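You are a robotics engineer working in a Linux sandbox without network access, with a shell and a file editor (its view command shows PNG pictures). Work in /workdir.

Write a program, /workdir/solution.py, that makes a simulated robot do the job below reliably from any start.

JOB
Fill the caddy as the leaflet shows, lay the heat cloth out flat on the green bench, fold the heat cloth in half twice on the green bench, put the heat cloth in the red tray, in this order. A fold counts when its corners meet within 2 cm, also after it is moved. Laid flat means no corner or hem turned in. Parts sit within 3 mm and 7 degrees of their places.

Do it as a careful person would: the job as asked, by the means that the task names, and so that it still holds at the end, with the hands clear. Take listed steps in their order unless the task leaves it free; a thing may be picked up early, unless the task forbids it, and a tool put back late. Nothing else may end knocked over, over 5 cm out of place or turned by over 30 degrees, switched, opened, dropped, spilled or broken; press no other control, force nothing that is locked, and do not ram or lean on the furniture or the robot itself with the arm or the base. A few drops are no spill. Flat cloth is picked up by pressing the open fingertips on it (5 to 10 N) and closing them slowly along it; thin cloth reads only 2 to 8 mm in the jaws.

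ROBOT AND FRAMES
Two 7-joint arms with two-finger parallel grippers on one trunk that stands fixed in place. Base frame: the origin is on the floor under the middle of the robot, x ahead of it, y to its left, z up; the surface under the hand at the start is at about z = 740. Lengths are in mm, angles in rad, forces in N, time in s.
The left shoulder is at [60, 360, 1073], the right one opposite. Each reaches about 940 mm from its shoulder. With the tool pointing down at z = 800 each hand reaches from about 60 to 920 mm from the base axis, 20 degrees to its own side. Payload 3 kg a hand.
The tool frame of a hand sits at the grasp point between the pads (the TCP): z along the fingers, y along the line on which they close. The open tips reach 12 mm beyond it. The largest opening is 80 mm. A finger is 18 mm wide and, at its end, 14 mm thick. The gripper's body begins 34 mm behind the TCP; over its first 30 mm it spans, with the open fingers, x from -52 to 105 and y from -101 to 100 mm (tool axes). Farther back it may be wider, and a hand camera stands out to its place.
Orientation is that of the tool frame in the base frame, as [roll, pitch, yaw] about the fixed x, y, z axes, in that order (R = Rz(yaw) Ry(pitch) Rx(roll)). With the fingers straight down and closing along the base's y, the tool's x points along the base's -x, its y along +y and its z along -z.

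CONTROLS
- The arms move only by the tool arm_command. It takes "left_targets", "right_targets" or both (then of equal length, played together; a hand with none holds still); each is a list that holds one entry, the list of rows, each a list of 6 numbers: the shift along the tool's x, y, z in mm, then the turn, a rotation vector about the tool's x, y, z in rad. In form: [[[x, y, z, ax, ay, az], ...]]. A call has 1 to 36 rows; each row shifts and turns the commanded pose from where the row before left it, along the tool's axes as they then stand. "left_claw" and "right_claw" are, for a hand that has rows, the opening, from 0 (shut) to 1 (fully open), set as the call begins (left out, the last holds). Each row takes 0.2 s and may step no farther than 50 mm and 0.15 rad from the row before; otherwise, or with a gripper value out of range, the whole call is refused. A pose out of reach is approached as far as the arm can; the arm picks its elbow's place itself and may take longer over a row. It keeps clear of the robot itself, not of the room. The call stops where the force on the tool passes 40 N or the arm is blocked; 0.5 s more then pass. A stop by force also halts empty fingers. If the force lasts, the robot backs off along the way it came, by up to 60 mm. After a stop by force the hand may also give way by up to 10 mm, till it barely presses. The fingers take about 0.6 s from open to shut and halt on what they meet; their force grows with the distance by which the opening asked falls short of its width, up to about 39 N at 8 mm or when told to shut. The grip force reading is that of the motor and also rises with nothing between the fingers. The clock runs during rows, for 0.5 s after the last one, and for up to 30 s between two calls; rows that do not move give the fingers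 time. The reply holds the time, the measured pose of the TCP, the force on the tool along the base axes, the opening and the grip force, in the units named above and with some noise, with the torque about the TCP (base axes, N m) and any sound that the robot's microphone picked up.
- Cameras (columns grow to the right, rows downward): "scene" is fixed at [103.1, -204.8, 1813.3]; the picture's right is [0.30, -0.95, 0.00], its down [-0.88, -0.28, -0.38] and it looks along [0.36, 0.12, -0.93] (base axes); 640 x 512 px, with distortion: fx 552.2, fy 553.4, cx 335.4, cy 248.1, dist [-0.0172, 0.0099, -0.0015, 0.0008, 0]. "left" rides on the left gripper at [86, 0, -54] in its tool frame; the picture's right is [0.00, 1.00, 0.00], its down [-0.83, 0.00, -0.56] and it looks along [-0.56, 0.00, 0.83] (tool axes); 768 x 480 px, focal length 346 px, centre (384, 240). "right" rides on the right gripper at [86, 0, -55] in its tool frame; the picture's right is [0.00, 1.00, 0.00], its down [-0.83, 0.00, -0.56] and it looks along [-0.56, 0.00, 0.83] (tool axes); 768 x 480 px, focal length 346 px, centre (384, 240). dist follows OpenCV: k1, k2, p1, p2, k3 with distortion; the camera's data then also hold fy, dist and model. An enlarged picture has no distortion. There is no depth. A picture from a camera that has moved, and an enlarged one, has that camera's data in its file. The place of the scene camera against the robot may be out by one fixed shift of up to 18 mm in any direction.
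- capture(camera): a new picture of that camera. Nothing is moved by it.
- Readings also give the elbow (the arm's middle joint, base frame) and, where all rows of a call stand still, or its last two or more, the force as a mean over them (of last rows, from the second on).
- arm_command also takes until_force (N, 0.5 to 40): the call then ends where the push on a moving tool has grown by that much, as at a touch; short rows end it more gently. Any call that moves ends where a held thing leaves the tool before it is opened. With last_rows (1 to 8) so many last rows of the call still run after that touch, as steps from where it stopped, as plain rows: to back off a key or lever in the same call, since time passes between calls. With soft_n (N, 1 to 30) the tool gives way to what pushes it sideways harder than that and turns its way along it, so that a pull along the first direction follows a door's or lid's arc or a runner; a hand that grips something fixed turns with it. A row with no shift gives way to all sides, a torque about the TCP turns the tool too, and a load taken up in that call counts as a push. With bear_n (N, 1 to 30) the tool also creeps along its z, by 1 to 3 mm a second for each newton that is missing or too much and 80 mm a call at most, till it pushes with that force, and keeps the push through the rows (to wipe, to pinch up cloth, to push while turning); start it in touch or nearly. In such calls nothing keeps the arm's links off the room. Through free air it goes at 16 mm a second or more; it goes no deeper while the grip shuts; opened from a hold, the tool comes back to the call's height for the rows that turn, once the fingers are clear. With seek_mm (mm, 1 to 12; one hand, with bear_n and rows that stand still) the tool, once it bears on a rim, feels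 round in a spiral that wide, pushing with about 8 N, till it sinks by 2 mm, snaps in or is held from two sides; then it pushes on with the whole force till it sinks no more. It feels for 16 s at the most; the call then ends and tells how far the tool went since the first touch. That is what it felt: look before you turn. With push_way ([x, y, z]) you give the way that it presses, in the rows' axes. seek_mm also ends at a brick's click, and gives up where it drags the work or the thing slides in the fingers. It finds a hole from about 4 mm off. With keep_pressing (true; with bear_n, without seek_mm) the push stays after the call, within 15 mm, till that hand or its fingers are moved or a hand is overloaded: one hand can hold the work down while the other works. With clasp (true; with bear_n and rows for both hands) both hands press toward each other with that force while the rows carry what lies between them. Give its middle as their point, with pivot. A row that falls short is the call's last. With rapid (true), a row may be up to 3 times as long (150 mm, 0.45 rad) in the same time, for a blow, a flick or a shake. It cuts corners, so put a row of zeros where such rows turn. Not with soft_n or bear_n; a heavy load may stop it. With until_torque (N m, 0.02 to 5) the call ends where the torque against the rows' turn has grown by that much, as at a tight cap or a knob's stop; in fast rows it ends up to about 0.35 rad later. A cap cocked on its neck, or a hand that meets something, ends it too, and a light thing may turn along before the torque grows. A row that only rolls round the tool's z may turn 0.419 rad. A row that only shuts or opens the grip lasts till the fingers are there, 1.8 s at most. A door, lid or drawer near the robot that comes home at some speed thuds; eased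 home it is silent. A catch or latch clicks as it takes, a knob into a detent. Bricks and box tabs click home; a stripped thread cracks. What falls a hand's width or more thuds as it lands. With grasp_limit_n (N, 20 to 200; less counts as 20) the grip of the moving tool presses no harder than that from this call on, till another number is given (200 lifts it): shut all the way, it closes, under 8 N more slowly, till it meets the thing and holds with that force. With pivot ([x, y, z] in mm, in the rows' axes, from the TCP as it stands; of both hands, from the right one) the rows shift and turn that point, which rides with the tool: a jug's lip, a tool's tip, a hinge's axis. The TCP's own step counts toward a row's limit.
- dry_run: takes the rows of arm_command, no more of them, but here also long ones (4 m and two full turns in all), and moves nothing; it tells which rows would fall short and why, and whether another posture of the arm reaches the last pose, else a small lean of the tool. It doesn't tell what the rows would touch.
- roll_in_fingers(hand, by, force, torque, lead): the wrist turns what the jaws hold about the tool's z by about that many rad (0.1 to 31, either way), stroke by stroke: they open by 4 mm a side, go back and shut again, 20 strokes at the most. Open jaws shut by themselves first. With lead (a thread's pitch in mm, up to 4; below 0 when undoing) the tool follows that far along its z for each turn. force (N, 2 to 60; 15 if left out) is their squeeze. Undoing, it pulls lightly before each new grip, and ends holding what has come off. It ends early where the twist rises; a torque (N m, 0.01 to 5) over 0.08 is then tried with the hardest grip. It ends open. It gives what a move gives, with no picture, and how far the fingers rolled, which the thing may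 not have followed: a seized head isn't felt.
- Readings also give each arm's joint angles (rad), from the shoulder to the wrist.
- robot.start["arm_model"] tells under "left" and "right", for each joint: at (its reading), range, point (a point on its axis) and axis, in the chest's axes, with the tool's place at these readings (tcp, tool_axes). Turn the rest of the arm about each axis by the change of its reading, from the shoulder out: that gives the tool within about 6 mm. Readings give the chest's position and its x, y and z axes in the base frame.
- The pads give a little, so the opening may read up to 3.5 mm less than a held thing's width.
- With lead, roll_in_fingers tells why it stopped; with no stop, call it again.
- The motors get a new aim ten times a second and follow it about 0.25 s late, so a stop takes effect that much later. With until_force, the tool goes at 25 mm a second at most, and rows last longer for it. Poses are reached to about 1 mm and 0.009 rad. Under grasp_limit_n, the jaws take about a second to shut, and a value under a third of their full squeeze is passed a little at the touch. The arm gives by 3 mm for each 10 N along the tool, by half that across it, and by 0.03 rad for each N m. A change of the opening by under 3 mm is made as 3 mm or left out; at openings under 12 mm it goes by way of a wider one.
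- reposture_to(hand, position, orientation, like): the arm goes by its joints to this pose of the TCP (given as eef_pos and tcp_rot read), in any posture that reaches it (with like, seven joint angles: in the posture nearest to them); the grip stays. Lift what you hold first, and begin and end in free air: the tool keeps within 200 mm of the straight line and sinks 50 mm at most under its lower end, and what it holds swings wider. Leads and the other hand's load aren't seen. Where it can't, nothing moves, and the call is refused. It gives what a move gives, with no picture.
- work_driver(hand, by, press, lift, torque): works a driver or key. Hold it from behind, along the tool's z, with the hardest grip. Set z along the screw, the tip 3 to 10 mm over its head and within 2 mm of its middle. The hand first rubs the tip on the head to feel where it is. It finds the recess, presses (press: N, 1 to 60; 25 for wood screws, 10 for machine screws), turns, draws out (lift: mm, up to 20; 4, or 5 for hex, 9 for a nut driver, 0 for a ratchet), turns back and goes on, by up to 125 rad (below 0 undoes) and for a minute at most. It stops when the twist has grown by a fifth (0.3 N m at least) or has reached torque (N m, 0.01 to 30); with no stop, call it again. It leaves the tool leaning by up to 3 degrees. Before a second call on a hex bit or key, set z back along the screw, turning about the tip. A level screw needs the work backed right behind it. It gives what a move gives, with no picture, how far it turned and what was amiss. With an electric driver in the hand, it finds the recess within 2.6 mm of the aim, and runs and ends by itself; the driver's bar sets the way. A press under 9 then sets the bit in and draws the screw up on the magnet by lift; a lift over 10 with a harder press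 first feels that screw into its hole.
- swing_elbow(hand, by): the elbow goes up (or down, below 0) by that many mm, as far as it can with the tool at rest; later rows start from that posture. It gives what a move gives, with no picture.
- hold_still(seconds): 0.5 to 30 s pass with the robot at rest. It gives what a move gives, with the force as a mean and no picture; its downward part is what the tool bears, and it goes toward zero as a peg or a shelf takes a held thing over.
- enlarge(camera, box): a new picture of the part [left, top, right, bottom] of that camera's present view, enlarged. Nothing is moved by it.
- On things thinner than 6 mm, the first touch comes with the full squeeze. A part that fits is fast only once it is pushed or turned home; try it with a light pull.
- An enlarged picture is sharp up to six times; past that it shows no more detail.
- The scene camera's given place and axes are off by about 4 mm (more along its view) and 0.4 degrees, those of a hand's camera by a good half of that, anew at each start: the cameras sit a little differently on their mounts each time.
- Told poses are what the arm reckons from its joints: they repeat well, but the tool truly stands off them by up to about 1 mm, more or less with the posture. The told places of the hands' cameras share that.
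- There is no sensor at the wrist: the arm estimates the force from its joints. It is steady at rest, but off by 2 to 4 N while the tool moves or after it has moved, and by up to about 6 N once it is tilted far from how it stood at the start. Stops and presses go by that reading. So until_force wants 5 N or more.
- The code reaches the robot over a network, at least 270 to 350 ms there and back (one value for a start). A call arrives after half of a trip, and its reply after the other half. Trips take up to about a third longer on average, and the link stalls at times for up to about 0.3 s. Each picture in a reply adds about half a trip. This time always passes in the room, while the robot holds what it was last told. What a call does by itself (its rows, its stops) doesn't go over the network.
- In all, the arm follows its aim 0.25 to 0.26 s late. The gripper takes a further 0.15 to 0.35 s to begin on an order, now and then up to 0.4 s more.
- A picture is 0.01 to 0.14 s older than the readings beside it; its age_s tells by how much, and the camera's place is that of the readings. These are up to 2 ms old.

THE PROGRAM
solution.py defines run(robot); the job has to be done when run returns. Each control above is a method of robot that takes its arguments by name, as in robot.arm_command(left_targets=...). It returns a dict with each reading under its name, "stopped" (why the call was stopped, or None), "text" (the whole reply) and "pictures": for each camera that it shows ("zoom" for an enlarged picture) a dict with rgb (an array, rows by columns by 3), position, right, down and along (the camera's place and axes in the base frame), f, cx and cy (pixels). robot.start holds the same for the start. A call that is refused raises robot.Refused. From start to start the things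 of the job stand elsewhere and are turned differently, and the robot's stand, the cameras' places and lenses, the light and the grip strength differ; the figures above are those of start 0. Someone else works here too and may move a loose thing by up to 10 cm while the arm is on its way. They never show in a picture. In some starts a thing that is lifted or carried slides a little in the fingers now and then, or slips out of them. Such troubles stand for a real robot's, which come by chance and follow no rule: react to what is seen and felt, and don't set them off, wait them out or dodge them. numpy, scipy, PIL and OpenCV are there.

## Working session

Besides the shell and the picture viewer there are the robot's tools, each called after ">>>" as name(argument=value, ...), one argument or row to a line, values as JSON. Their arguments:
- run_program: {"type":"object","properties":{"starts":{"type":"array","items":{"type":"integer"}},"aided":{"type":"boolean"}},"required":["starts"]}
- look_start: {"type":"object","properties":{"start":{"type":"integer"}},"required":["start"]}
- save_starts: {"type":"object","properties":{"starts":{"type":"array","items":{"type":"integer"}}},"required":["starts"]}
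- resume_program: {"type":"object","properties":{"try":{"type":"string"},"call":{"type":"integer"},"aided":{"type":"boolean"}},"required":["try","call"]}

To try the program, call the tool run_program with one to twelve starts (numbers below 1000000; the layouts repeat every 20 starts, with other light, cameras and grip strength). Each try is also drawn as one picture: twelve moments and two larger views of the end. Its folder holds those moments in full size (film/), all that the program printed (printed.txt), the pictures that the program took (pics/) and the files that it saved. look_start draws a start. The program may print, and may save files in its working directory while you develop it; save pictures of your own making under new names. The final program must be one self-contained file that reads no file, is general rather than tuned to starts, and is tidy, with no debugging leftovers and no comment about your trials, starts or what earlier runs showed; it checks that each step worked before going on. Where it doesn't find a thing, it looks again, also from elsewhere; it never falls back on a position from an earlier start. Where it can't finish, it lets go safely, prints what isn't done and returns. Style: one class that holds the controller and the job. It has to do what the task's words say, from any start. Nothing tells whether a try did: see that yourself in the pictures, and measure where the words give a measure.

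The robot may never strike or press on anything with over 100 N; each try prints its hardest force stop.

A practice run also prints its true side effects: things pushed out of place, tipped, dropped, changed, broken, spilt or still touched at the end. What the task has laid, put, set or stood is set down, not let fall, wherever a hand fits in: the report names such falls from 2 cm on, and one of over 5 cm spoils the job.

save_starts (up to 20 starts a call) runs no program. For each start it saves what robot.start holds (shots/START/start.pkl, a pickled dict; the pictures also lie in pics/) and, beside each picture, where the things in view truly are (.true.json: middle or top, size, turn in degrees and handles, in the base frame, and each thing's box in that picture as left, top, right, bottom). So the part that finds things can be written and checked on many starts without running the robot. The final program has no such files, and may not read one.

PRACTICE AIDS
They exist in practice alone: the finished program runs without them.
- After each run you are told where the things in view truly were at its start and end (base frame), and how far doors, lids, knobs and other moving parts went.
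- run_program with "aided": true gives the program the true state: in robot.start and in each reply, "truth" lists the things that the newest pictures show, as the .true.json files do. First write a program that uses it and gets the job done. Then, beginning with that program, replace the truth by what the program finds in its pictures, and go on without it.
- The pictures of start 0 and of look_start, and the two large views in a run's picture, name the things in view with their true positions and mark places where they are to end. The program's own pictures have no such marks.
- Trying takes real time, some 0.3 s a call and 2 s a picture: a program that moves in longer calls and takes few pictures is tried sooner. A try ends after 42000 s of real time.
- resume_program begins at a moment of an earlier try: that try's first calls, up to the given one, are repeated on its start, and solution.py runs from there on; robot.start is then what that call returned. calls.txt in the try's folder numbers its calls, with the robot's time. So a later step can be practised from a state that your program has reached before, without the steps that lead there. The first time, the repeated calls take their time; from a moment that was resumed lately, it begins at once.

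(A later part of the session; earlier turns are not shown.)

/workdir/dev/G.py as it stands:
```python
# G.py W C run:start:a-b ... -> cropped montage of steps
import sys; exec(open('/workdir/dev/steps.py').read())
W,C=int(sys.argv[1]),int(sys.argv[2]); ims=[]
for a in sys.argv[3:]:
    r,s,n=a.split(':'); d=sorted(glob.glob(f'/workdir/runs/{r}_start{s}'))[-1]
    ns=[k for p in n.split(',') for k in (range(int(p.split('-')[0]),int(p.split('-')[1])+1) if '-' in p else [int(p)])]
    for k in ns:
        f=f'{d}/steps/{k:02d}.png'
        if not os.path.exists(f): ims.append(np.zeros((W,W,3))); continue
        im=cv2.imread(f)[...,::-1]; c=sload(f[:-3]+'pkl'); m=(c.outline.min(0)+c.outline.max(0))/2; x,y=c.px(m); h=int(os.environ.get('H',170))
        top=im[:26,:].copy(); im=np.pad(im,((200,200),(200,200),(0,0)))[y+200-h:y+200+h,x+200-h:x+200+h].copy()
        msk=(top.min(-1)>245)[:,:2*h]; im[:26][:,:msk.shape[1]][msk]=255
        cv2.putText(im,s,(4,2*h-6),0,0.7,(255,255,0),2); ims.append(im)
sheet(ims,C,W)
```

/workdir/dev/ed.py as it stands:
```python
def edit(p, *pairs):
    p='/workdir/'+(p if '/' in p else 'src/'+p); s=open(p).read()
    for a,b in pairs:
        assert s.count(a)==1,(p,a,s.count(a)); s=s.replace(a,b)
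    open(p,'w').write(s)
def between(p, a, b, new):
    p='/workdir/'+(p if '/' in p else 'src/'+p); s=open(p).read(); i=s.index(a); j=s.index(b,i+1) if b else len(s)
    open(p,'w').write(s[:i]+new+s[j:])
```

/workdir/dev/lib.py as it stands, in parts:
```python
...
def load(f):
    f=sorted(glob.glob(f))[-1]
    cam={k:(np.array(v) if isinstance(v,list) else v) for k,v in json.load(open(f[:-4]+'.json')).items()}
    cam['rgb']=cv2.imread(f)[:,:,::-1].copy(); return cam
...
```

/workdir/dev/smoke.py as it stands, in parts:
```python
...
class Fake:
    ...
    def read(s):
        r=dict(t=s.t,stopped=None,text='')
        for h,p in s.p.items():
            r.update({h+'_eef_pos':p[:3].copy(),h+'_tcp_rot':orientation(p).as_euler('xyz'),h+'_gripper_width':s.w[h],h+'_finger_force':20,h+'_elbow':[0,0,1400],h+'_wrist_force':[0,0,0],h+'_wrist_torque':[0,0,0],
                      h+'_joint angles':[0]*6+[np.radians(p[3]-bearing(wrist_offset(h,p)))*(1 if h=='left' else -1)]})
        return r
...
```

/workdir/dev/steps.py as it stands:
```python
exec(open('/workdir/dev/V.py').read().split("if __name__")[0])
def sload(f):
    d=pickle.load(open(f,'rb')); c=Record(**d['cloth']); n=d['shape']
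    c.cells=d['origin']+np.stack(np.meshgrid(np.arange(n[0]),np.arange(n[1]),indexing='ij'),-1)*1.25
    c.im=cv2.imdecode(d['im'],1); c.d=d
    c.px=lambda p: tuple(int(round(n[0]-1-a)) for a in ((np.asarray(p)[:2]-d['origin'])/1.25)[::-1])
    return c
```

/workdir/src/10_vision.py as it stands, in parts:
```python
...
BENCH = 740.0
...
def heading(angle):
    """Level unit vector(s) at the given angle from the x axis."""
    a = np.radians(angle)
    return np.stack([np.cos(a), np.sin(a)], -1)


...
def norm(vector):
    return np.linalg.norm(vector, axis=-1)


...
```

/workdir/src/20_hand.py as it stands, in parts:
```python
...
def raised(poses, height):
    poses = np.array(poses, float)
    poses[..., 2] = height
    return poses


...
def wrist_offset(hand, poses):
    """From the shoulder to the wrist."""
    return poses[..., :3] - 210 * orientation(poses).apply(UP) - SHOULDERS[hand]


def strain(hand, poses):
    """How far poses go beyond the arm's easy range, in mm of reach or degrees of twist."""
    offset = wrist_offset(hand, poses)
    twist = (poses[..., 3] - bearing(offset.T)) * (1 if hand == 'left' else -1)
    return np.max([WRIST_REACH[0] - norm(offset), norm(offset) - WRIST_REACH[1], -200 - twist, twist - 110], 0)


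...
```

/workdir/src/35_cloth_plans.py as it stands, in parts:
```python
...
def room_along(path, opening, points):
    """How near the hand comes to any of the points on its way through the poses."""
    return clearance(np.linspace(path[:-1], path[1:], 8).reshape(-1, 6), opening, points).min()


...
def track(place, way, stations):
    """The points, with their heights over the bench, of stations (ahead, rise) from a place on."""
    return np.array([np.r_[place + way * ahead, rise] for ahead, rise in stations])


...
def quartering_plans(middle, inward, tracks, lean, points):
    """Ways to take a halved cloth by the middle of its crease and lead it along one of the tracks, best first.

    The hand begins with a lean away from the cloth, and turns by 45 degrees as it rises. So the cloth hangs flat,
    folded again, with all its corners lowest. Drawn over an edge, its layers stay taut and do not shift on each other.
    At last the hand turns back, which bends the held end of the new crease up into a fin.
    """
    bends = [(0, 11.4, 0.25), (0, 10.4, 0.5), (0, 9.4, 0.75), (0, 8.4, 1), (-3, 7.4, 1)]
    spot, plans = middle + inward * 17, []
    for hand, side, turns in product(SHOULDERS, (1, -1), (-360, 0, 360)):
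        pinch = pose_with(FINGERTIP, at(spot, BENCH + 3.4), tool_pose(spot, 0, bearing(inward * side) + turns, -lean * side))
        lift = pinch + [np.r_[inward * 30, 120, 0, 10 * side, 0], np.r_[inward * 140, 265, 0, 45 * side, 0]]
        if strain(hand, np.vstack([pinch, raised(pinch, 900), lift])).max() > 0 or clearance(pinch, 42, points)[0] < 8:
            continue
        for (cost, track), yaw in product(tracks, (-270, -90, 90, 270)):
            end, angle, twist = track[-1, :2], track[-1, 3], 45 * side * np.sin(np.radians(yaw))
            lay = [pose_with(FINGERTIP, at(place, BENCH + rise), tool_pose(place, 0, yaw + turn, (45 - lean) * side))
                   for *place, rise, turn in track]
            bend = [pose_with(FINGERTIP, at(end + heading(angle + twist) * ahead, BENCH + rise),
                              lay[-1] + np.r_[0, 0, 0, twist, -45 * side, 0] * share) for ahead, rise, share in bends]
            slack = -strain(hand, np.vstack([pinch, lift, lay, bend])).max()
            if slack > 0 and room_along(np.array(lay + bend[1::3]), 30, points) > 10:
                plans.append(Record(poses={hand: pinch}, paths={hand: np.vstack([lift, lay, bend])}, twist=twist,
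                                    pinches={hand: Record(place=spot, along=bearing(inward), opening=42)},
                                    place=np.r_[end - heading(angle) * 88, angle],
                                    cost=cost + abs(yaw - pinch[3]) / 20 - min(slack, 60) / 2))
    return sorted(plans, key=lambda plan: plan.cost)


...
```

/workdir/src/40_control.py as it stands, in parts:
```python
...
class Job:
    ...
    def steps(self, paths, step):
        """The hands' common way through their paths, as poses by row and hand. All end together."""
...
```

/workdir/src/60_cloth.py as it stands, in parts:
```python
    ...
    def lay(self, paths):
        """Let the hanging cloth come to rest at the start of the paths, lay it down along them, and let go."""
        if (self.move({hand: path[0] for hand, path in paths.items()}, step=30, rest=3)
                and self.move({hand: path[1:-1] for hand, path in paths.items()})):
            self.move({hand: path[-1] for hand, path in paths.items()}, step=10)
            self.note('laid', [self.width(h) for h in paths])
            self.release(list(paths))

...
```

```bash
cd /workdir && sed -n 1,215p src/10_vision.py
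```

```text
"""Fill the stringer caddy, spread the heat cloth, fold it twice and put it in the red tray.

Lengths are in mm and angles in degrees, in the robot's base frame, unless said otherwise.
"""
import re
from contextlib import suppress
from itertools import combinations, islice, product
from types import SimpleNamespace as Record

import cv2
import numpy as np
from scipy.ndimage import binary_fill_holes, map_coordinates, minimum_filter1d
from scipy.optimize import least_squares
from scipy.spatial import KDTree
from scipy.spatial.transform import Rotation

BENCH = 740.0
UP = np.array([0.0, 0.0, 1.0])

# The caddy in its own frame: x along the rows, y toward the row of tubes.
CADDY_HALF = (85.0, 55.0)
CADDY_TOP = BENCH + 34
HOLE_FLOOR = BENCH + 8
TUBE_HOLES = [(-63.0, 28.0), (-21.0, 28.0), (21.0, 28.0), (63.0, 28.0)]
DOTS = [(x, 7.0) for x, _ in TUBE_HOLES]
CANDLE_HOLES = [(-60.0, -28.0), (-20.0, -28.0)]
BLOCK_HOLE = (19.0, -28.0)
GLUE_HOLE = (60.0, -28.0)
HOLE_RADII = [11.9] * 4 + [9.7, 9.7, 14.0, 14.9]
TUBE_COLOURS = ('red', 'black', 'blue', 'green')

# Per kind of part: the band of heights that shows its colour, and the heights to grip it at.
TUBE = Record(radius=11.1, height=114.0, band=(101.5, 113.2), grips=(90, 100, 108), square=False)
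PARTS = {
    **{colour: TUBE for colour in TUBE_COLOURS},
    'candle': Record(radius=9.0, height=85.0, band=(0.0, 74.8), grips=(58, 65, 72), square=False),
    'block': Record(radius=12.8, height=50.0, band=(0.3, 49.6), grips=(43, 46, 50), square=True),
    'glue': Record(radius=13.8, height=88.0, band=(0.0, 62.0), grips=(57, 61, 65), square=False),
}

# Ranges of log(red/green), log(blue/green) and log(green), each relative to the bench's own.
COLOURS = {
    'red': ((0.7, 9), (-0.17, 0.5), (-9, 9)),
    'black': ((0.02, 0.4), (0.05, 0.48), (-9, -0.15)),
    'blue': ((-0.5, 0.15), (0.48, 9), (-9, 9)),
    'green': ((-9, 0.02), (-9, -0.27), (-9, 9)),
    'candle': ((0.06, 0.36), (0.01, 0.38), (-0.6, 9)),
    'block': ((0.14, 0.45), (-0.25, 0.2), (-0.85, 9)),
    'glue': ((-9, -0.05), (0.38, 9), (-9, 9)),
    'wood': ((0.35, 0.75), (-0.42, -0.07), (-0.4, 9)),
    'paper': ((0.12, 0.38), (0.0, 0.28), (-0.45, 9)),
    'cloth': ((0.14, 0.62), (-0.35, 0.3), (-9, 9)),
    'bench': ((-0.22, 0.1), (-0.15, 0.27), (-9, 9)),
}
PALE = ('block', 'candle', 'cloth', 'paper')  # these turn white in strong light


# ---------------------------------------------------------------- geometry

def heading(angle):
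    """Level unit vector(s) at the given angle from the x axis."""
    a = np.radians(angle)
    return np.stack([np.cos(a), np.sin(a)], -1)


def bearing(vector):
    return np.degrees(np.arctan2(vector[1], vector[0]))


def wrap(angle, period=360):
    return (angle + period / 2) % period - period / 2


def norm(vector):
    return np.linalg.norm(vector, axis=-1)


def unit(vector):
    return vector / np.maximum(norm(vector), 1e-9)[..., None]


def across(vector):
    """The level vector turned a quarter turn to the left."""
    return np.stack([-vector[..., 1], vector[..., 0]], -1)


def turned(points, angle):
    points = np.asarray(points, float)
    cos, sin = heading(angle)
    return points * cos + across(points) * sin


def placed(points, pose):
    """Points of a thing's own frame in the base frame, for its pose (x, y, angle)."""
    return turned(points, pose[2]) + np.asarray(pose[:2])


def at(points, height):
    points = np.asarray(points, float)[..., :2]
    return np.concatenate([points, np.broadcast_to(height, points.shape[:-1])[..., None]], -1)


def ring(radius, count=32, square=False):
    """Points on a circle or on a square (radius: a half side or two), and their outward normals."""
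    if not square:
        normals = heading(np.arange(count) * 360 / count)
        return normals * radius, normals
    normals = np.repeat(heading(np.arange(4) * 90), count // 4, 0)
    along = np.tile(np.linspace(-0.85, 0.85, count // 4), 4)[:, None]
    return (normals + across(normals) * along) * radius, normals


def box(pose, low, high):
    """The corners of a rectangle that is given in a pose's own frame."""
    return placed([low, (high[0], low[1]), high, (low[0], high[1])], pose)


def gap(corners, points):
    """How far points lie outside a convex polygon, by its sides; negative inside."""
    normals = unit(across(np.roll(corners, -1, 0) - corners))
    normals *= np.sign(((corners - corners.mean(0)) * normals).sum(1))[:, None]
    return (points[..., :2] @ normals.T - (corners * normals).sum(1)).max(-1)


def grid(low, high, step):
    xs, ys = np.arange(low[0], high[0], step), np.arange(low[1], high[1], step)
    return np.stack(np.meshgrid(xs, ys, indexing='ij'), -1).astype(float)


# ---------------------------------------------------------------- pictures

def tints(rgb):
    """Per pixel: log(red/green), log(blue/green) and log(green)."""
    log = np.log(cv2.GaussianBlur(rgb, (0, 0), 0.8) + 6)
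    return np.dstack([log[..., 0] - log[..., 1], log[..., 2] - log[..., 1], log[..., 1]])


def make_view(picture, tool, opening):
    """A picture with its camera, and a mask of the pixels that the hand's own fingers leave free."""
    rgb = picture['rgb'].astype(np.float32)
    axes = np.stack([picture['right'], picture['down'], picture['along']], 1).astype(float)
    view = Record(rgb=rgb, tints=tints(rgb), told=(np.array(picture['position'], float), axes),
                  focal=picture['f'], centre=np.array([picture['cx'], picture['cy']]) - 0.5,
                  free=np.ones(rgb.shape[:2], np.float32), cast=None, maps={})
    mount(view, np.zeros(6))
    section = [(-3, 15), (17, 15), (17, -7), (29, -23), (29, -40), (8, -40), (-3, -7)]
    for side in (-1, 1):
        finger = [(x, side * (opening / 2 + y), z) for x in (-13, 13) for y, z in section]
        hide(view, tool[0] + tool[1].apply(finger))
    return view


def hide(view, points):
    """Leave the part of a picture that a convex thing covers out of all measuring."""
    if ((points - view.position) @ view.axes[:, 2]).min() > 5:
        cv2.fillConvexPoly(view.free, cv2.convexHull(project(view, points).astype(np.int32)), 0)


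def mount(view, error):
    """Set the camera's place from the told one and its mounting error (shift in mm, turn in rad)."""
    position, axes = view.told
    view.position = position + axes @ error[:3]
    view.axes = axes @ Rotation.from_rotvec(error[3:]).as_matrix()


def project(view, points):
    local = (points - view.position) @ view.axes
    return view.centre + view.focal * local[..., :2] / np.maximum(local[..., 2:], 1.0)


def unproject(view, pixels, height):
    """Where the rays through the pixels meet the level plane at that height."""
    rays = at((pixels - view.centre) / view.focal, 1.0) @ view.axes.T
    reach = (height - view.position[2]) / np.minimum(rays[..., 2], -1e-3)
    return view.position[:2] + rays[..., :2] * reach[..., None]


def sample(view, image, points):
    """The image's values at points of the room; zero outside the picture."""
    pixels = project(view, points).astype(np.float32).reshape(-1, 2)
    padded = np.concatenate([pixels, np.zeros((-len(pixels) % 1024, 2), np.float32)])
    values = cv2.remap(image, padded.reshape(-1, 1024, 2), None, cv2.INTER_LINEAR)
    return values.reshape(len(padded), -1)[:len(pixels)].reshape(points.shape[:-1] + image.shape[2:])


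def colour_cast(views):
    """The tints of the bench, which fills most of the work area, where it mirrors the sky least."""
    area = at(grid((380, -250), (700, 500), 6), BENCH)
    seen = np.concatenate([sample(v, v.tints, area)[sample(v, v.free, area) > 0.99] for v in views])
    rough = np.median(seen[seen[:, 0] < np.percentile(seen[:, 0], 40)], 0)
    seen = seen[(np.abs(seen - rough) < (0.15, 0.3, 9)).all(1)]
    return np.median(seen[seen[:, 1] < np.percentile(seen[:, 1], 30)], 0)


def coloured(view, name):
    """Per pixel, from 0 to 1, how well it has the named colour."""
    if name not in view.maps:
        low, high = np.array(COLOURS[name]).T
        relative = view.tints - view.cast
        inside = np.minimum(relative - low, high - relative) / (0.06, 0.06, 0.2) + 0.5
        red, green, blue = np.moveaxis(view.rgb, -1, 0)
        glare = (green > 249) & (red >= blue if name == 'green' else (red > 249) & (name in PALE))
        view.maps[name] = np.clip(inside.min(-1), glare, 1).astype(np.float32)
    return view.maps[name]


def blend(views, name, points):
    """The mean match with a colour at the points over the views, and how many views see them."""
    seen = [sample(v, v.free, points) for v in views]
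    total = sum(sample(v, coloured(v, name), points) * s for v, s in zip(views, seen))
    return total / np.maximum(sum(seen), 0.5), sum(seen)


def grown(mask, radius):
    """A mask grown by a radius in cells, or shrunk where that is negative."""
```

```bash
cd /workdir && dev/S2.sh 133; dev/S2.sh 132; dev/S2.sh 123
```

```text
240 C287 |362: .4 hch hcc H+4 Q-15 hh |768: .4 hhh .4 hhh hhc .9 hcc r r H+6 !slip Q-19 hh |1423: .3 hhc .5 .5 hcc !slip UNF dev time limit
242 C248 |324: .3 hch hcc r r H+3 Q+10 Q+9 DONE860
243 C294 |370: .3 hch .8 hcc r r hcc r r .9 r r r r r !stop r r .9 hcc r r r H+12 Q-45 hc |1597: UNF dev time limit
244 C262 |337: .3 hcc hcc r r r r r hch .8 r !stop r r r r r r r H+43 !slip Q-38 hh |1442: hch UNF dev time limit
247 C256 |332: hcc r r r hcc r r H+13 Q-45 hc |977: .4 hch .4 .4 hcc .4 hcc .4 hcc .4 hhc .5 hcc r r UNF dev time limit
250 !stop !stop !stop !stop !stop !stop !stop !stop !stop !stop !stop !stop !stop !stop !stop !stop !stop !stop !stop !stop !stop !stop !stop !stop !stop !stop !stop !stop !stop !stop !stop !stop !stop !stop !stop !stop !stop !stop !stop !stop !stop !stop !stop !stop !stop !stop !stop !stop !stop !stop !stop !stop !stop !stop !stop !stop !stop !stop !stop !stop !stop !stop !stop !stop !stop !stop !stop !stop !stop !stop !stop !stop !stop !stop !stop !stop !stop !stop !stop !stop !stop !stop !stop !stop !stop !stop !stop !stop !stop !stop !stop !stop !stop !stop !stop !stop !stop !stop !stop !stop !stop !stop !stop !stop !stop !stop !stop !stop !stop !stop !stop !stop !stop !stop !stop !stop !stop !stop !stop !stop !stop !stop !stop !stop !stop !stop !stop !stop !stop !stop !stop !stop !stop !stop !stop !stop !stop !stop !stop !stop !stop !stop !stop !stop !stop !stop !stop !stop UNF the black part could not be put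 in the caddy
252 C282 |359: .3 hcc .6 .6 hcc r r r r hcc r r r H+22 .4 Q-25 .4 hc |1188: .2 hcc !stop !stop !stop hcc .4 hcc r r UNF dev time limit
254 !slip !61N !stop !stop !stop !stop !stop !stop !stop !stop !stop !stop !stop !stop !stop !stop !stop UNF the blue part could not be put in the caddy
256 !slip !stop !stop UNF the glue part could not be put in the caddy
257 C262 |336: .3 hch .9 hcc H+5 Q+6 Q+5 DONE740
258 C276 |354: .4 hcc r H+12 !slip Q+15 Q+14 DONE754
259 !slip C348 |424: .3 hch .9 hcc r r hcc r r r H+16 !slip Q+28 Q+22 DONE1154
221 !slip C374 |451: .4 hch hcc r H+8 Q+8 hc |922: .4 hch hhc hhc .7 hch r r r r r r r r hcc !stop r r r H+7 !slip .1 .2 hh !slip |2166: UNF dev time limit
222 C257 |336: .3 hch hcc r H+9 !slip .2 hcc |788: .4 hch .4 hcc .4 hch .4 hhc .4 hch .6 hcc .9 r r r r r r r r hcc r r r !stop r !stop r UNF dev time limit
223 C302 |378: .3 hch .8 hcc r r H-12 hcc |789: hcc !stop r !stop r r r r hcc r r r hcc r r hcc r r r r hcc r r r UNF dev time limit
224 C261 |341: .3 hcc hcc r r hcc hch .9 .9 r r r r hcc r r r r r r r r hcc r r H+21 !slip .2 hh |1890: .3 hcc .6 hhc UNF dev time limit
226 C271 |347: .4 hcc !40N .4 hch .8 hcc r H+11 !slip hc |822: .3 hhc !slip .5 hhc hcc r r H+8 Q-10 hh |1383: .4 hch .4 hhc .4 .4 hhh !slip .8 hcc r H+15 !slip .2 .2 hc |1975: .2 hhc !slip UNF dev time limit
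227 C250 |324: hcc hcc r r r r hcc r r r r r r r r hcc r r H+14 !slip .2 hc |1534: .3 hch hhc r r r hcc r UNF dev time limit
230 C252 |327: .3 hch .8 hcc r !stop r H+10 Q+24 hh |848: .5 hch .6 hhc !stop r r .9 r .9 r r r r r hch .8 .8 r r !stop r r r r r r hcc !slip r r UNF dev time limit
231 C352 |432: .4 hch r r r H+11 !slip .2 hc |872: .4 hch .5 hhh .9 .9 hch r hcc r r H+12 !slip hc |1618: .3 hhc .4 hch r r r r r UNF dev time limit
232 C258 |334: .3 hcc .5 hcc hcc hhc r r r r r r r r hcc r r r r !57N r r r hcc r r r r hcc hcc r UNF dev time limit
233 C290 |367: .4 hcc r r H+7 .2 Q-20 .2 hc |801: .4 hhc !slip .5 hhc !slip .6 hch r r r r r hch r r r r !122N r r r !stop r hch r UNF dev time limit
234 C290 |367: .4 hch hcc hch r r hcc r r r r r hcc r r r r hcc !slip r r r hcc r r r r hcc r r r UNF dev time limit
235 C288 |366: .4 hcc r r .5 H-16 .5 hch |727: .8 hhc .9 hcc r r H+9 !slip .2 hc |1231: .4 hhh .8 hcc r H-19 hhc |1588: .9 hch .9 r .9 r .9 r r r r UNF dev time limit
201 !slip C300 |376: .4 hhh .9 hcc r H+9 Q-37 hh |808: .3 hhc .4 hcc .9 hcc r r H+9 hcc |1407: hhc !stop hch hch r !stop hcc !47N r r r .9 r UNF dev time limit
202 C260 |334: .3 hch r r !stop !stop !stop !stop UNF the right hand cannot get to [ 400. -393. 1080.]
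203 C305 |380: .3 hch .8 hcc r r r r hcc r !stop r hcc r H+35 Q-25 hc !stop |1265: .2 hhh .4 hhh .4 hhh .8 hch .8 r .8 r .8 hhc .9 r !stop .9 r !stop .9 r !stop .9 r r UNF dev time limit
204 C265 |342: .3 hcc hcc r H+12 Q-33 hh !stop |757: .2 hcc .5 hch !stop !stop !stop .2 hch .2 hhh hch hcc hch hcc r r r H+11 Q-28 hh !slip !stop |1716: .2 hhc !stop !stop .2 .2 hch !stop .2 hch !stop !stop !stop !stop !stop .2 hhc !stop UNF dev time limit
205 C240 |315: .4 hch hcc r H+11 !stop .2 hc |755: .3 hch .4 hch .5 hhc !stop .4 hch .4 hhc hhc hcc r hcc r r r r hcc H-6 hcc |1845: hcc r H+17 Q+11 Q+11 DONE2243
206 C268 |343: .4 hch hcc r !stop r r !stop hcc r !stop r r hcc r r r r !stop hcc r hcc !40N r r r r r r hcc r r r !54N r r hcc UNF dev time limit
207 C247 |321: hcc hcc !stop r r !52N r H+10 Q-31 hh |836: .3 hhh !slip !slip .7 .7 hhc r .9 r .9 r .9 r .9 r r hcc r r r r r r hcc r r r r r r UNF dev time limit
208 C292 |367: .4 hcc hcc r r H+14 Q+7 Q+11 DONE894
209 C252 |329: .3 hcc !slip hcc r r H+9 Q+8 Q+8 DONE817
210 C246 |322: .3 hch .8 hcc !stop r r r r hcc r !stop r !stop !stop r r r hcc r r r r hcc r r r hcc r r r r r hcc !stop !stop !stop UNF dev time limit
213 C314 |389: .4 hcc r r H+17 Q+24 Q-23 .2 hh |915: hch .6 .6 hcc !stop !stop .2 .2 hhc !stop .7 hch .8 .8 .8 r .8 r !stop .8 !63N r .8 .8 !stop r .9 hcc r r r r H+9 Q-16 hh !stop !stop |1981: .2 hch !stop UNF dev time limit
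215 C297 |373: .4 hcc r hcc r !stop H+6 Q-29 hh !stop |849: .2 hch .4 hch !stop hcc hcc r r r r hhc !stop r r r hcc !stop r r r r r UNF dev time limit
```

```bash
cd /workdir && grep -B4 -A3 "at 122 N" runs/132_start233/log.txt | cut -c1-420; diff <(cat bak/src_133/*.py) <(cat bak/src_132/*.py) 2>&1 | grep -n "touch\|until_force" ; ls bak; H=200 python dev/G.py 250 6 133:247:12-23
```

```text
[1710] swing left [10.0, 613.1, 1273.0]
[1712] swung [-52.0, 477.1, 1357.1]
[1719] STEP 23 [[684.0, -306.0, 743.0], [407.0, -360.0, 741.0], [289.0, -68.0, 741.0], [606.0, 17.0, 757.0]] {'right': (([ 419., -298.,  758.,   19.,    8.,    0.]), 0), 'left': (([ 553., -113.,  752., -161.,    0.,    0.]), 0)}
[1724] move ('ELBOW', [('left', ([ 367.,  276., 1148.]), ([ 553., -113.,  753., -161.,   -0.,   -0.]))])
[1729] move (['stopped in row 19 (right hand): the force on the tool passed its limit at 122 N (the readings are from after the stop); the commanded pose is now the measured one'], [('right', ([ 376., -312.,  755.,   19.,    8.,    0.]), ([ 338., -326.,  756.,   19.,    8.,    0.]))])
[1738] rubbed ([[639, -323, 744], [365, -355, 741], [289, -66, 741], [608, 3, 757]], [276, 299, 327, 328, 433, 434])
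[1751] cloth (([ 475.81, -180.13]), (0.9442435720844812))
[1751] flaws False [(([609.,   3.]), 17, 17, 15, 'T', np.int64(1)), (([ 354., -364.]), 9, 14, 13, 'T', np.int64(0)), (([ 331., -291.]), 15, 7, 5, '', np.int64(0)), (([ 462., -343.]), 18, 4, 3, '', np.int64(0)), (([357., -48.]), 16, 3, 3, '', np.int64(0))]
1605:<         """Lower the foot of the held part toward a place and height, till it touches."""
1606:<         self.move({'left': pose_with(part.foot, at(place, height), pose)}, step=5, until_force=6)
1809:<     def touch(self, poses, heights):
1816:<         self.move(above(lambda hand: [4, 2.8, 1.8, 0.8, 0, -0.6, -1.2]), step=4, until_force=25)
1824:<         if not self.touch(poses, heights):
1849:<             self.touch(holding, dict.fromkeys(holding, 0))
1876:<         loose = self.move(swing(middle, HANG, CLOTH - 2 * INSET + 8), step=2.5, until_force=6)
1932:<         if self.touch(plan.poses, dict.fromkeys(plan.poses, 4)):
2151:<             if self.move({'right': start}, step=5, until_force=10):
src_131
src_133cat: 'bak/src_132/*.py': No such file or directory
```

View /workdir/v/m.png

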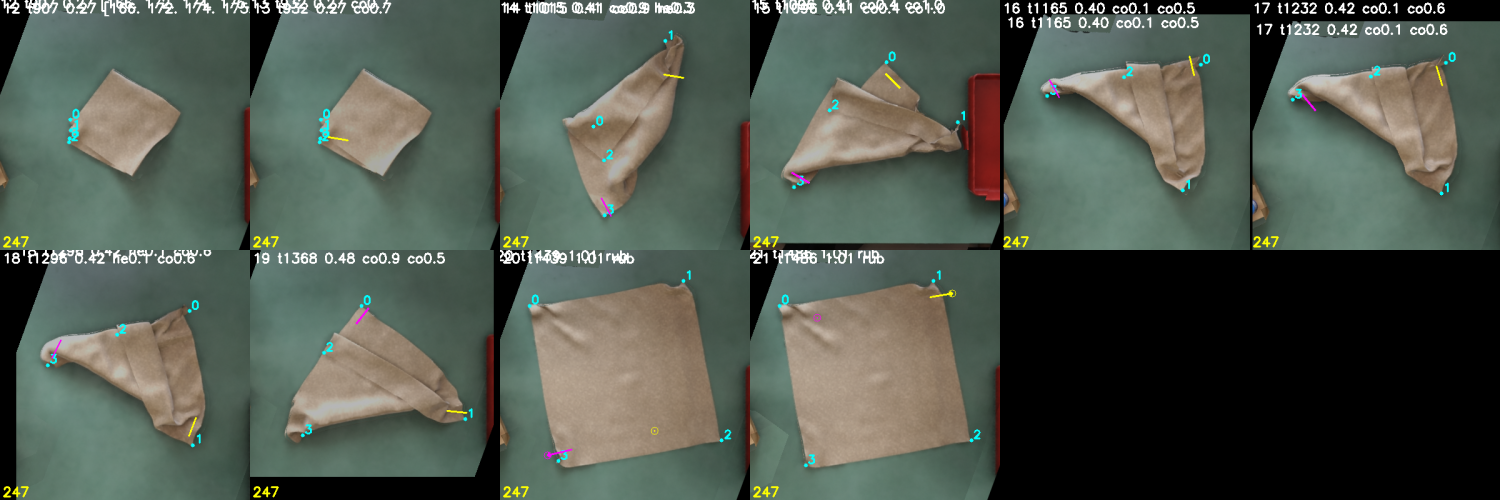

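```bash
cd /workdir && python - <<'E'
import glob,re
for run in ('123','132','133'):
  n=0
  for d in sorted(glob.glob(f'runs/{run}_start*')):
    L=open(d+'/log.txt').read().split('\n'); L=[l for l in L if 'ELBOW' not in l and 'swing' not in l and 'swung' not in l and 'can_follow' not in l]
    for i,l in enumerate(L):
        if '] rubbed' in l:
            n+=1
            if '] move' in L[i-1]:
                fl=[x for x in L[:i] if '] flaws' in x][-1]
                print(d[5:],l[:6],re.sub(r'\(the readings.*?one|; the commanded.*?one|the force on the tool|[\[\]()]','',L[i-1])[19:170].replace('  ',''),'|',re.sub(r'np.int64|[\[\]() ]','',fl)[14:50])
  print(run,n,'rubs')
E
diff bak/src_131/60_cloth.py src/60_cloth.py | head -60; diff bak/src_131/35_cloth_plans.py src/35_cloth_plans.py | head -70
```

```text
123_start201 [1835] in row 16 left hand:passed its limit at 47 N ', 'left', 378., 199., 754., -46., 1.,-0., 347., 231., 755., -46., 0., 0. | 373.,204.,24,15,15,'T',0,656.,218.,0
123_start206 [1371] in row 5 right hand:passed its limit at 40 N ', 'right',327., -204.,754.,1.,8.,0.,287., -204.,756.,1.,8.,0. | 338.,-203.,38,4,3,'',0,631.,-180.,35
123_start206 [1892] in row 32 right hand:passed its limit at 54 N ', 'right',333., -285.,756., 47., 16.,0.,318., -301.,757., 47., 16.,0. | 659.,-295.,0,12,13,'',1,326.,-292.,1
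123_start207 [499]  n row 6 left hand: the arm was blocked arm near the other arm', 'right',415., -342.,762., 46.,0., -0.,412., -345.,757., 46.,0., | 08.,-349.,11,14,15,'T',0
123_start207 [594]  n row 14 right hand:passed its limit at 52 N ', 'right',416., -340.,756., 64.,0., -0.,400., -375.,755., 65.,0.,0. | 10.,-354.,9,6,7,'',0
123_start210 [863]   out of reach, approached as far as the arm can: row 8 row 8: joint 1, 2 at its end 1 is at the shoulder; short by 4.0 mm and 0.0 rad', 'left',694.,  | 02.,89.,0,17,15,'',1,707.,-12.,16,8,
123_start213 [1406] in row 12 right hand:passed its limit at 63 N ', 'right', 264., -82., 754.,28., 0., 0., 264., -82., 757.,28., 0., 0. | 423.,2.,58,17,17,'T',1,249.,-90.,0,1
123_start215 [1555] nd out of reach, approached as far as the arm can: row 4 row 4: the arm would meet the other arm; short by 4.0 mm and 0.0 rad', 'right',359., -178.,  | 648.,45.,58,17,17,'T',1,644.,94.,28,
123 127 rubs
132_start221 [1803]  692., 7., 757., 0., 0.,-0., 720.,-2., 755.,-1., 0., 0. | 663.,-2.,44,14,13,'T',0,375.,-38.,40
132_start222 [1946] d out of reach, approached as far as the arm can: row 4 row 4: the arm would meet the other arm; short by 13.0 mm and 0.0 rad', 'left',708.,106., | 38.,107.,0,15,9,'',0,406.,148.,4,13,
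132_start223 [919]   out of reach, approached as far as the arm can: row 5 row 5: the arm would meet the other arm; short by 26.0 mm and 0.0 rad', 'left', 413.,42., 935. | 75.,69.,19,7,7,'',0,696.,-226.,13,17
132_start223 [972]   out of reach, approached as far as the arm can: row 4 row 4: the arm would meet the other arm; short by 25.0 mm and 0.0 rad', 'right',695., -225., | 96.,-225.,14,14,13,'T',0,687.,98.,5,
132_start230 [1036] d out of reach, approached as far as the arm can: row 1 row 1: the arm would meet the other arm; short by 8.0 mm and 0.0 rad', 'left', 488., -12., 875. | 462.,72.,60,15,15,'T',0,406.,59.,53,
132_start230 [1638] d out of reach, approached as far as the arm can: row 3 row 3: the arm would meet the other arm; short by 3.0 mm and 0.0 rad', 'left', 370.,75., 775. | 368.,81.,9,17,17,'T',0,707.,-159.,17
132_start232 [1406] in row 12 right hand:passed its limit at 57 N ', 'right',339., -240.,756., 37.,8., -0.,305., -266.,756., 37.,8.,0. | 674.,30.,15,13,11,'T',1,319.,-256.,5
132_start233 [1738] in row 19 right hand:passed its limit at 122 N ', 'right',376., -312.,755., 19.,8.,0.,338., -326.,756., 19.,8.,0. | 604.,20.,7,17,15,'T',1,370.,-315.,22
132_start233 [1890] d out of reach, approached as far as the arm can: row 2 row 2: the arm would meet the other arm; short by 3.0 mm and 0.0 rad', 'left',602., -9.,7 | 607.,-1.,9,19,17,'T',1,351.,-373.,17
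132 182 rubs
133_start243 [1079] d out of reach, approached as far as the arm can: row 8 row 8: joint 1, 2 at its end 1 is at the shoulder; short by 5.0 mm and 0.0 rad', 'left',599., | 342.,-35.,33,4,4,'',2,639.,-75.,31,3
133_start244 [901]   out of reach, approached as far as the arm can: row 7 row 7: the arm would meet the other arm; short by 21.0 mm and 0.0 rad', 'right',637., -298., | 10.,-336.,52,12,14,'T',0,709.,-343.,
133 53 rubs
59c59,62
<         """Bring the open hands over the pinches of the first plan that the arms can follow, and give it."""
---
>         """Bring the open hands over the pinches of the first plan that the arms can follow.
> 
>         Gives that plan, with the hands' way back.
>         """
64,65c67,68
<             onward = getattr(plan, 'paths', plan.poses)
<             if hands_apart(self.steps(paths, 40)) and self.can_follow(
---
>             rows, onward = self.steps(paths, 40), getattr(plan, 'paths', plan.poses)
>             if hands_apart(rows) and self.can_follow(
66a70
>                 plan.back = dict(zip(paths, self.steps(paths, 48)[::-1].swapaxes(0, 1)))
128,145c132,136
<     def line(self):
<         """The middle between the hands, the direction square to the line that joins them, and their distance."""
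<         left, right = self.pose('left'), self.pose('right')
<         return (left + right)[:2] / 2, wrap(bearing(left - right) - 90), norm((left - right)[:2])
< 
<     def swing(self, stations, **options):
<         """Lead both hands, facing each other, through stations (x, y, height, direction, distance)."""
<         middle, angle, span = self.line()
<         stations = np.vstack([np.r_[middle, self.pose('left')[2], angle, span], stations])
<         paths = {hand: [] for hand in SHOULDERS}
<         for index, (start, end) in enumerate(zip(stations, stations[1:])):
<             count = int(max(norm(end[:3] - start[:3]) / 90, abs(end[3] - start[3]) / 15)) + 1
<             for share in np.arange(1, count + 1) / count:
<                 for hand, pose in facing(start + (end - start) * share).items():
<                     if index == 0:
<                         pose[3:] += (1 - share) * (self.pose(hand) - facing(start)[hand])[3:]
<                     paths[hand].append(pose)
<         return self.move(paths, **options)
---
>     def lift_cloth(self, paths):
>         """Lift the cloth along the paths, slowly at first. False if it was lost or the way was barred."""
>         return (self.move({hand: path[0] for hand, path in paths.items()}, step=22)
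>                 and self.move({hand: path[1:] for hand, path in paths.items()}, rest=1)
>                 and all(map(self.has_cloth, paths)))
148,159c139,145
<         """Lift the cloth by two points, stretch it, and lay it on the work square along a way (1 or -1)."""
<         middle, angle, span = self.line()
<         span = min(span, max(span - 20, 150))
<         if not self.move({hand: raised(self.pose(hand), max(860, self.pose(hand)[2])) for hand in SHOULDERS}, step=22):
<             return
<         x, y, turn = self.square
<         self.swing([(*(middle + (x, y)) / 2, 1050, angle, span), (x, y, HANG, turn, span)], rest=1)
<         self.note('hanging', self.line(), [(self.width(h), self.force(h)) for h in SHOULDERS])
<         if not all(map(self.has_cloth, SHOULDERS)):
<             return
<         loose = self.swing([(x, y, HANG, turn, CLOTH - 2 * INSET + 8)], step=2.5, until_force=6)
<         span = self.line()[2] - (0 if loose else 12)
---
>         """Stretch the cloth that hangs from both hands, and lay it on the work square along a way (1 or -1)."""
>         def swing(place, height, span):
>             return swinging_paths(self.poses(), [(*place, height, turn, span)])
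> 
>         middle, turn = self.square[:2], self.square[2]
>         loose = self.move(swing(middle, HANG, CLOTH - 2 * INSET + 8), step=2.5, until_force=6)
40,41c40,44
< def bench_poses(hand, place, yaw, roll, opening, points):
<     """The poses with the fingertips on the bench that are in reach and clear, best first, with their costs."""
---
> def bench_poses(hand, place, yaw, roll, opening, points, liked=0.0):
>     """The poses with the fingertips on the bench that are in reach and clear, with their costs.
> 
>     The best, with room and near the pitch that is liked, come first.
>     """
47c50
<     return sorted(((pose, 0.25 * abs(pose[4]) + 0.7 * max(15 - room, 0))
---
>     return sorted(((pose, 0.25 * abs(pose[4] - liked) + 0.7 * max(15 - room, 0))
68c71
< def laying_path(hand, place, yaw, back, height, points):
---
> def laying_path(hand, place, yaw, back, height, points, pitch=0.0):
70c73
<     for end, _ in bench_poses(hand, place, yaw, 0, 40, points):
---
>     for end, _ in bench_poses(hand, place, yaw, 0, 40, points, pitch):
80c83,86
<     """The poses of hands that face each other at a station: (x, y, height, direction, distance)."""
---
>     """The poses of hands that face each other at a station: (x, y, height, direction, distance).
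> 
>     When they are close together, their wrists lean apart.
>     """
82c88,89
<     return {hand: air_pose(hand, (x, y) - heading(angle + yaw) * span / 2, height, angle + yaw)
---
>     lean = (np.interp(span, (170, 260), (-12, 0)), 0)
>     return {hand: air_pose(hand, (x, y) - heading(angle + yaw) * span / 2, height, angle + yaw, lean)
85a93,122
> def station_of(poses):
>     left, right = poses['left'], poses['right']
>     return np.r_[(left + right)[:3] / 2, wrap(bearing(left - right) - 90), norm((left - right)[:2])]
> 
> 
> def swinging_paths(poses, stations):
>     """The ways of both hands from their poses through stations. They come to face each other by the first."""
>     stations = np.vstack([station_of(poses), stations])
>     paths = {hand: [pose] for hand, pose in poses.items()}
>     for index, (start, end) in enumerate(zip(stations, stations[1:])):
>         count = int(max(norm(end[:3] - start[:3]) / 90, abs(end[3] - start[3]) / 15)) + 1
>         for share in np.arange(1, count + 1) / count:
>             for hand, pose in facing(start + (end - start) * share).items():
>                 if index == 0:
>                     pose[3:] += (1 - share) * (poses[hand] - facing(start)[hand])[3:]
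>                 paths[hand].append(pose)
>     return {hand: np.array(path) for hand, path in paths.items()}
> 
> 
> def lifting_paths(poses, square):
>     """The ways on which one or both hands lift the cloth from their pinches, till it hangs over the work square."""
>     poses = {hand: raised(pose, max(pose[2], 860)) for hand, pose in poses.items()}
>     if len(poses) == 1:
>         return {hand: np.array([pose, air_pose(hand, (pose[:2] + square[:2]) / 2, 1100, pose[3]),
>                                 air_pose(hand, square[:2], 1200, square[2])]) for hand, pose in poses.items()}
>     *middle, _, angle, span = station_of(poses)
>     span = min(span, max(span - 20, 150))
>     return swinging_paths(poses, [(*(middle + square[:2]) / 2, 1050, angle, span), (*square[:2], HANG, square[2], span)])
> 
> 
111c148
< def spreading_plans(cloth, holds, points):
---
> def spreading_plans(cloth, holds, square, points):
124c161,162
<         yield from (plan for _, plan in sorted(plans, key=lambda each: each[0])[:6])
```

```bash
cd /workdir && ls runs/132_start233 | head; grep -E " 17(2|3)[0-9]\.[0-9]" runs/132_start233/calls.txt | cut -c1-300; python - <<'E'
exec(open('/workdir/dev/steps.py').read())
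c=sload('/workdir/runs/132_start233/steps/23.pkl'); print(c.d['plan'].track[:,:3].round(1).tolist(), c.d['known']['tray'])
import glob
n=0; rows=[]
for f in sorted(glob.glob('/workdir/runs/1[23][23]_start*/steps/*.pkl')):
    d=pickle.load(open(f,'rb')); p=d['plan']
    if p is not None and hasattr(p,'track'):
        r=norm(wrist_offset(p.hand,p.track)); rows.append((r[0],r[-1]))
rows=np.array(rows); print(len(rows), np.histogram(rows.min(1),[290,330,350,375,400,450,500,600,800])[0], ((rows[:,0]>350)&(rows[:,1]<373)).sum())
E
H=200 python dev/G.py 380 4 132:233:23-24 132:232:18-19
```

```text
calls.txt
film
film.png
log.txt
pics
printed.txt
solution.py
state.pkl
steps
views
678 1721.5 s arm_command
679 1724.2 s arm_command
680 1728.8 s arm_command
681 1730.8 s arm_command
682 1732.8 s arm_command
683 1738.1 s arm_command
684 1738.5 s capture
[[418.6, -298.4, 756.3], [377.3, -312.5, 756.3], [377.3, -312.5, 757.1], [377.3, -312.5, 755.9], [377.3, -312.5, 754.9], [377.3, -312.5, 754.0], [377.3, -312.5, 753.1], [377.3, -312.5, 753.1], [377.3, -312.5, 753.1], [377.3, -312.5, 755.1], [377.3, -312.5, 756.3], [368.7, -315.4, 756.3], [368.7, -315.4, 757.1], [368.7, -315.4, 755.9], [368.7, -315.4, 754.9], [368.7, -315.4, 754.0], [368.7, -315.4, 753.1], [368.7, -315.4, 753.1], [368.7, -315.4, 753.1], [368.7, -315.4, 755.1], [368.7, -315.4, 756.3], [360.2, -318.3, 756.3], [360.2, -318.3, 757.1], [360.2, -318.3, 755.9], [360.2, -318.3, 754.9], [360.2, -318.3, 754.0], [360.2, -318.3, 753.1], [360.2, -318.3, 753.1], [360.2, -318.3, 753.1], [360.2, -318.3, 755.1], [360.2, -318.3, 756.3], [337.8, -326.0, 756.3]] [ 440. -525.    0.]
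362 [ 13  23  26  20  65  23  30 162] 44
```

View /workdir/v/m.png

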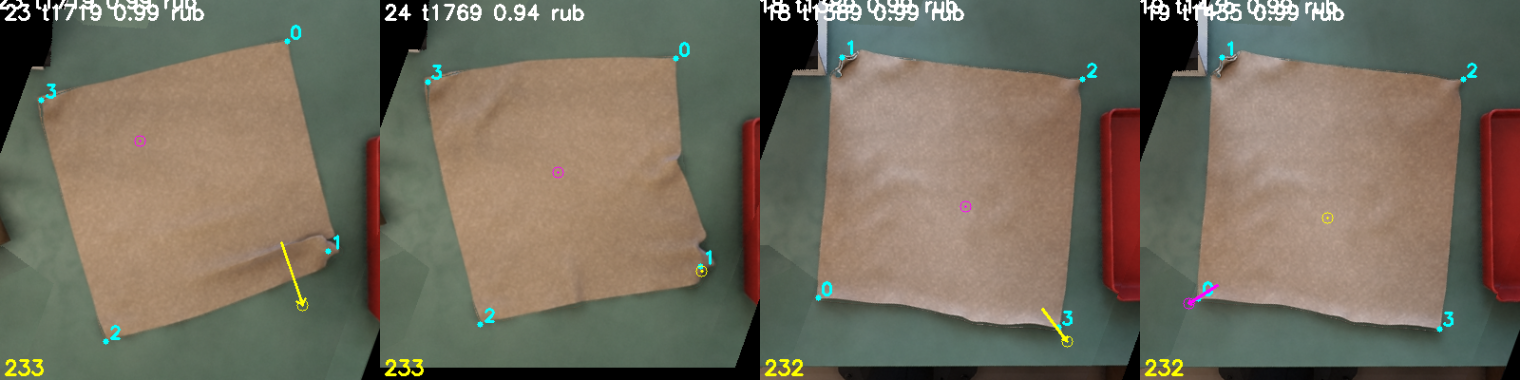

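```bash
cd /workdir && python - <<'E'
import sys; sys.path.insert(0,'dev')
from ed import *
edit('35_cloth_plans.py',("lift=lift, lay=lay, bend=bend, back=raised(lay[[-4, -8]], BENCH + np.array([140, 275])),","lift=lift, lay=lay, bend=bend, relift=relift,"),
("            slack = -strain(hand, np.vstack([pinch, lift, lay, bend])).max()\n","            relift = lay[-1] + [np.r_[heading(angle) * -60, 118, 0, 0, 0], np.r_[heading(angle) * -150, 253, 0, 0, 0]]\n            slack = -strain(hand, np.vstack([pinch, lift, lay, bend, relift])).max()\n"),
("room_along(np.vstack([lay, bend[1::3]]), 30","room_along(np.vstack([lay[12:], bend[1::3], relift]), 30"))
edit('70_fold.py',("lift = plan.back","lift = plan.relift"))
E
B=run_slant Q=1 python dev/smoke.py $(cat dev/layout_runs.txt) 2>&1 | sed 's/array//g; s/  */ /g' | cut -c1-190
```

```text
2438 solution.py
start240 [ 437. -486. 0.] sq [ 490. -190. 20.] half [510. -70. 18.] q (([ 519., -225., -70.]), 45, ('r', -11, ([220., -79.]), -186)) [ -6. -4. -134.] [90, 0, 0] 4.4
start221 [ 542. -435. 0.] sq [530. 20. 0.] half [490. -70. 178.] q (([ 589., -174., -70.]), 45, ('r', -22, ([260., -30.]), -189)) [ -5. -5. -135.] [90, 0, 0] 3.8
start242 [ 590. -336. 0.] sq [570. 0. 0.] half [530. -70. 178.] q (([639., -75., -70.]), -45, ('r', 22, ([310., 59.]), -140)) [ -5. -4. -135.] [90, 0, 0] 3.7
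start243 [ 440. -333. 0.] sq [530. -70. 0.] half [490. -70. -2.] q (([519., -72., -70.]), 45, ('r', -22, ([220., 72.]), -195)) [ -5. -5. -135.] [90, 0, 0] 4.3
start244 [ 539. -438. 0.] sq [ 540. -190. 5.] half [ 570. -150. 3.] q (([ 619., -177., -70.]), 45, ('r', -22, ([260., -33.]), -183)) [ -4. -5. -135.] [90, 0, 0] 4.3
start205 [ 539. -384. 0.] sq [ 550. -130. 15.] half [ 470. -130. 175.] q (([ 628., -170., -60.]), -45, ('r', 22, ([265., -59.]), -119)) [ -6. -45. -134.] [90, 41, 0] 5.9
start226 [ 488. -381. 0.] sq [ 500. -130. 0.] half [510. -90. -2.] q (([ 574., -120., -70.]), 45, ('r', -22, ([218., 24.]), -186)) [ -5. -5. -135.] [90, 0, 0] 4.6
start247 [ 440. -432. 0.] sq [ 530. -160. 10.] half [ 530. -150. 8.] q (([ 519., -171., -70.]), 45, ('r', -22, ([220., -27.]), -161)) [ -5. -5. -135.] [90, 0, 0] 4.1
start208 [ 539. -282. 0.] sq [550. -10. 0.] half [490. -10. 178.] q (([624., -51., -70.]), -45, ('r', 22, ([265., 83.]), -150)) [ -6. -30. -134.] [90, 26, 0] 4.2
start209 [ 587. -336. 0.] sq [570. 0. 0.] half [530. -70. 178.] q (([639., -75., -70.]), -45, ('r', 22, ([310., 59.]), -140)) [ -5. -5. -135.] [90, 0, 0] 3.2
start230 [ 437. -384. 0.] sq [550. -80. 0.] half [510. -90. -2.] q (([ 519., -123., -70.]), 45, ('r', -22, ([220., 21.]), -194)) [ -6. -4. -134.] [90, 0, 0] 3.4
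start231 [ 491. -333. 0.] sq [530. -70. 0.] half [510. -70. -2.] q (([539., -72., -70.]), 45, ('r', -22, ([215., 72.]), -178)) [ -5. -5. -135.] [90, 0, 0] 4.3
start252 [ 491. -336. 0.] sq [500. -60. 25.] half [510. -70. 4.] q (([504., -75., -70.]), 45, ('r', -22, ([212., 69.]), -174)) [ -5. -5. -135.] [90, 0, 0] 4.4
start233 [ 440. -435. 0.] sq [ 490. -150. 25.] half [ 470. -150. 204.] q (([ 519., -174., -70.]), 45, ('r', -22, ([220., -30.]), -167)) [ -5. -5. -135.] [90, 0, 0] 4.6
start234 [ 542. -387. 0.] sq [540. -90. 0.] half [490. -70. 178.] q (([ 564., -126., -70.]), 45, ('r', -22, ([265., 18.]), -178)) [ -5. -5. -135.] [90, 0, 0] 3.8
start235 [ 440. -333. 0.] sq [520. -90. 0.] half [510. -70. -2.] q (([ 514., -102., -70.]), -45, ('r', 22, ([217., 32.]), -135)) [ -5. -31. -135.] [90, 26, 0] 5.3
start176 [ 542. -384. 0.] sq [ 540. -110. 5.] half [490. -90. 183.] q (([ 559., -123., -70.]), 45, ('r', -22, ([260., 21.]), -179)) [ -5. -5. -135.] [90, 0, 0] 3.9
start257 [ 542. -384. 0.] sq [ 550. -150. 0.] half [ 550. -150. -2.] q (([ 623., -170., -60.]), -45, ('r', 22, ([260., -59.]), -106)) [ -6. -45. -134.] [90, 41, 0] 5.5
start258 [ 491. -336. 0.] sq [510. -60. 15.] half [510. -70. 193.] q (([534., -75., -70.]), 45, ('r', -22, ([212., 69.]), -152)) [ -5. -4. -135.] [90, 0, 0] 4.7
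start259 [ 590. -384. 0.] sq [580. 0. 0.] half [530. -70. 178.] q (([ 614., -123., -70.]), 45, ('r', -22, ([315., 21.]), -156)) [ -5. -5. -135.] [90, 0, 0] 3.4
```

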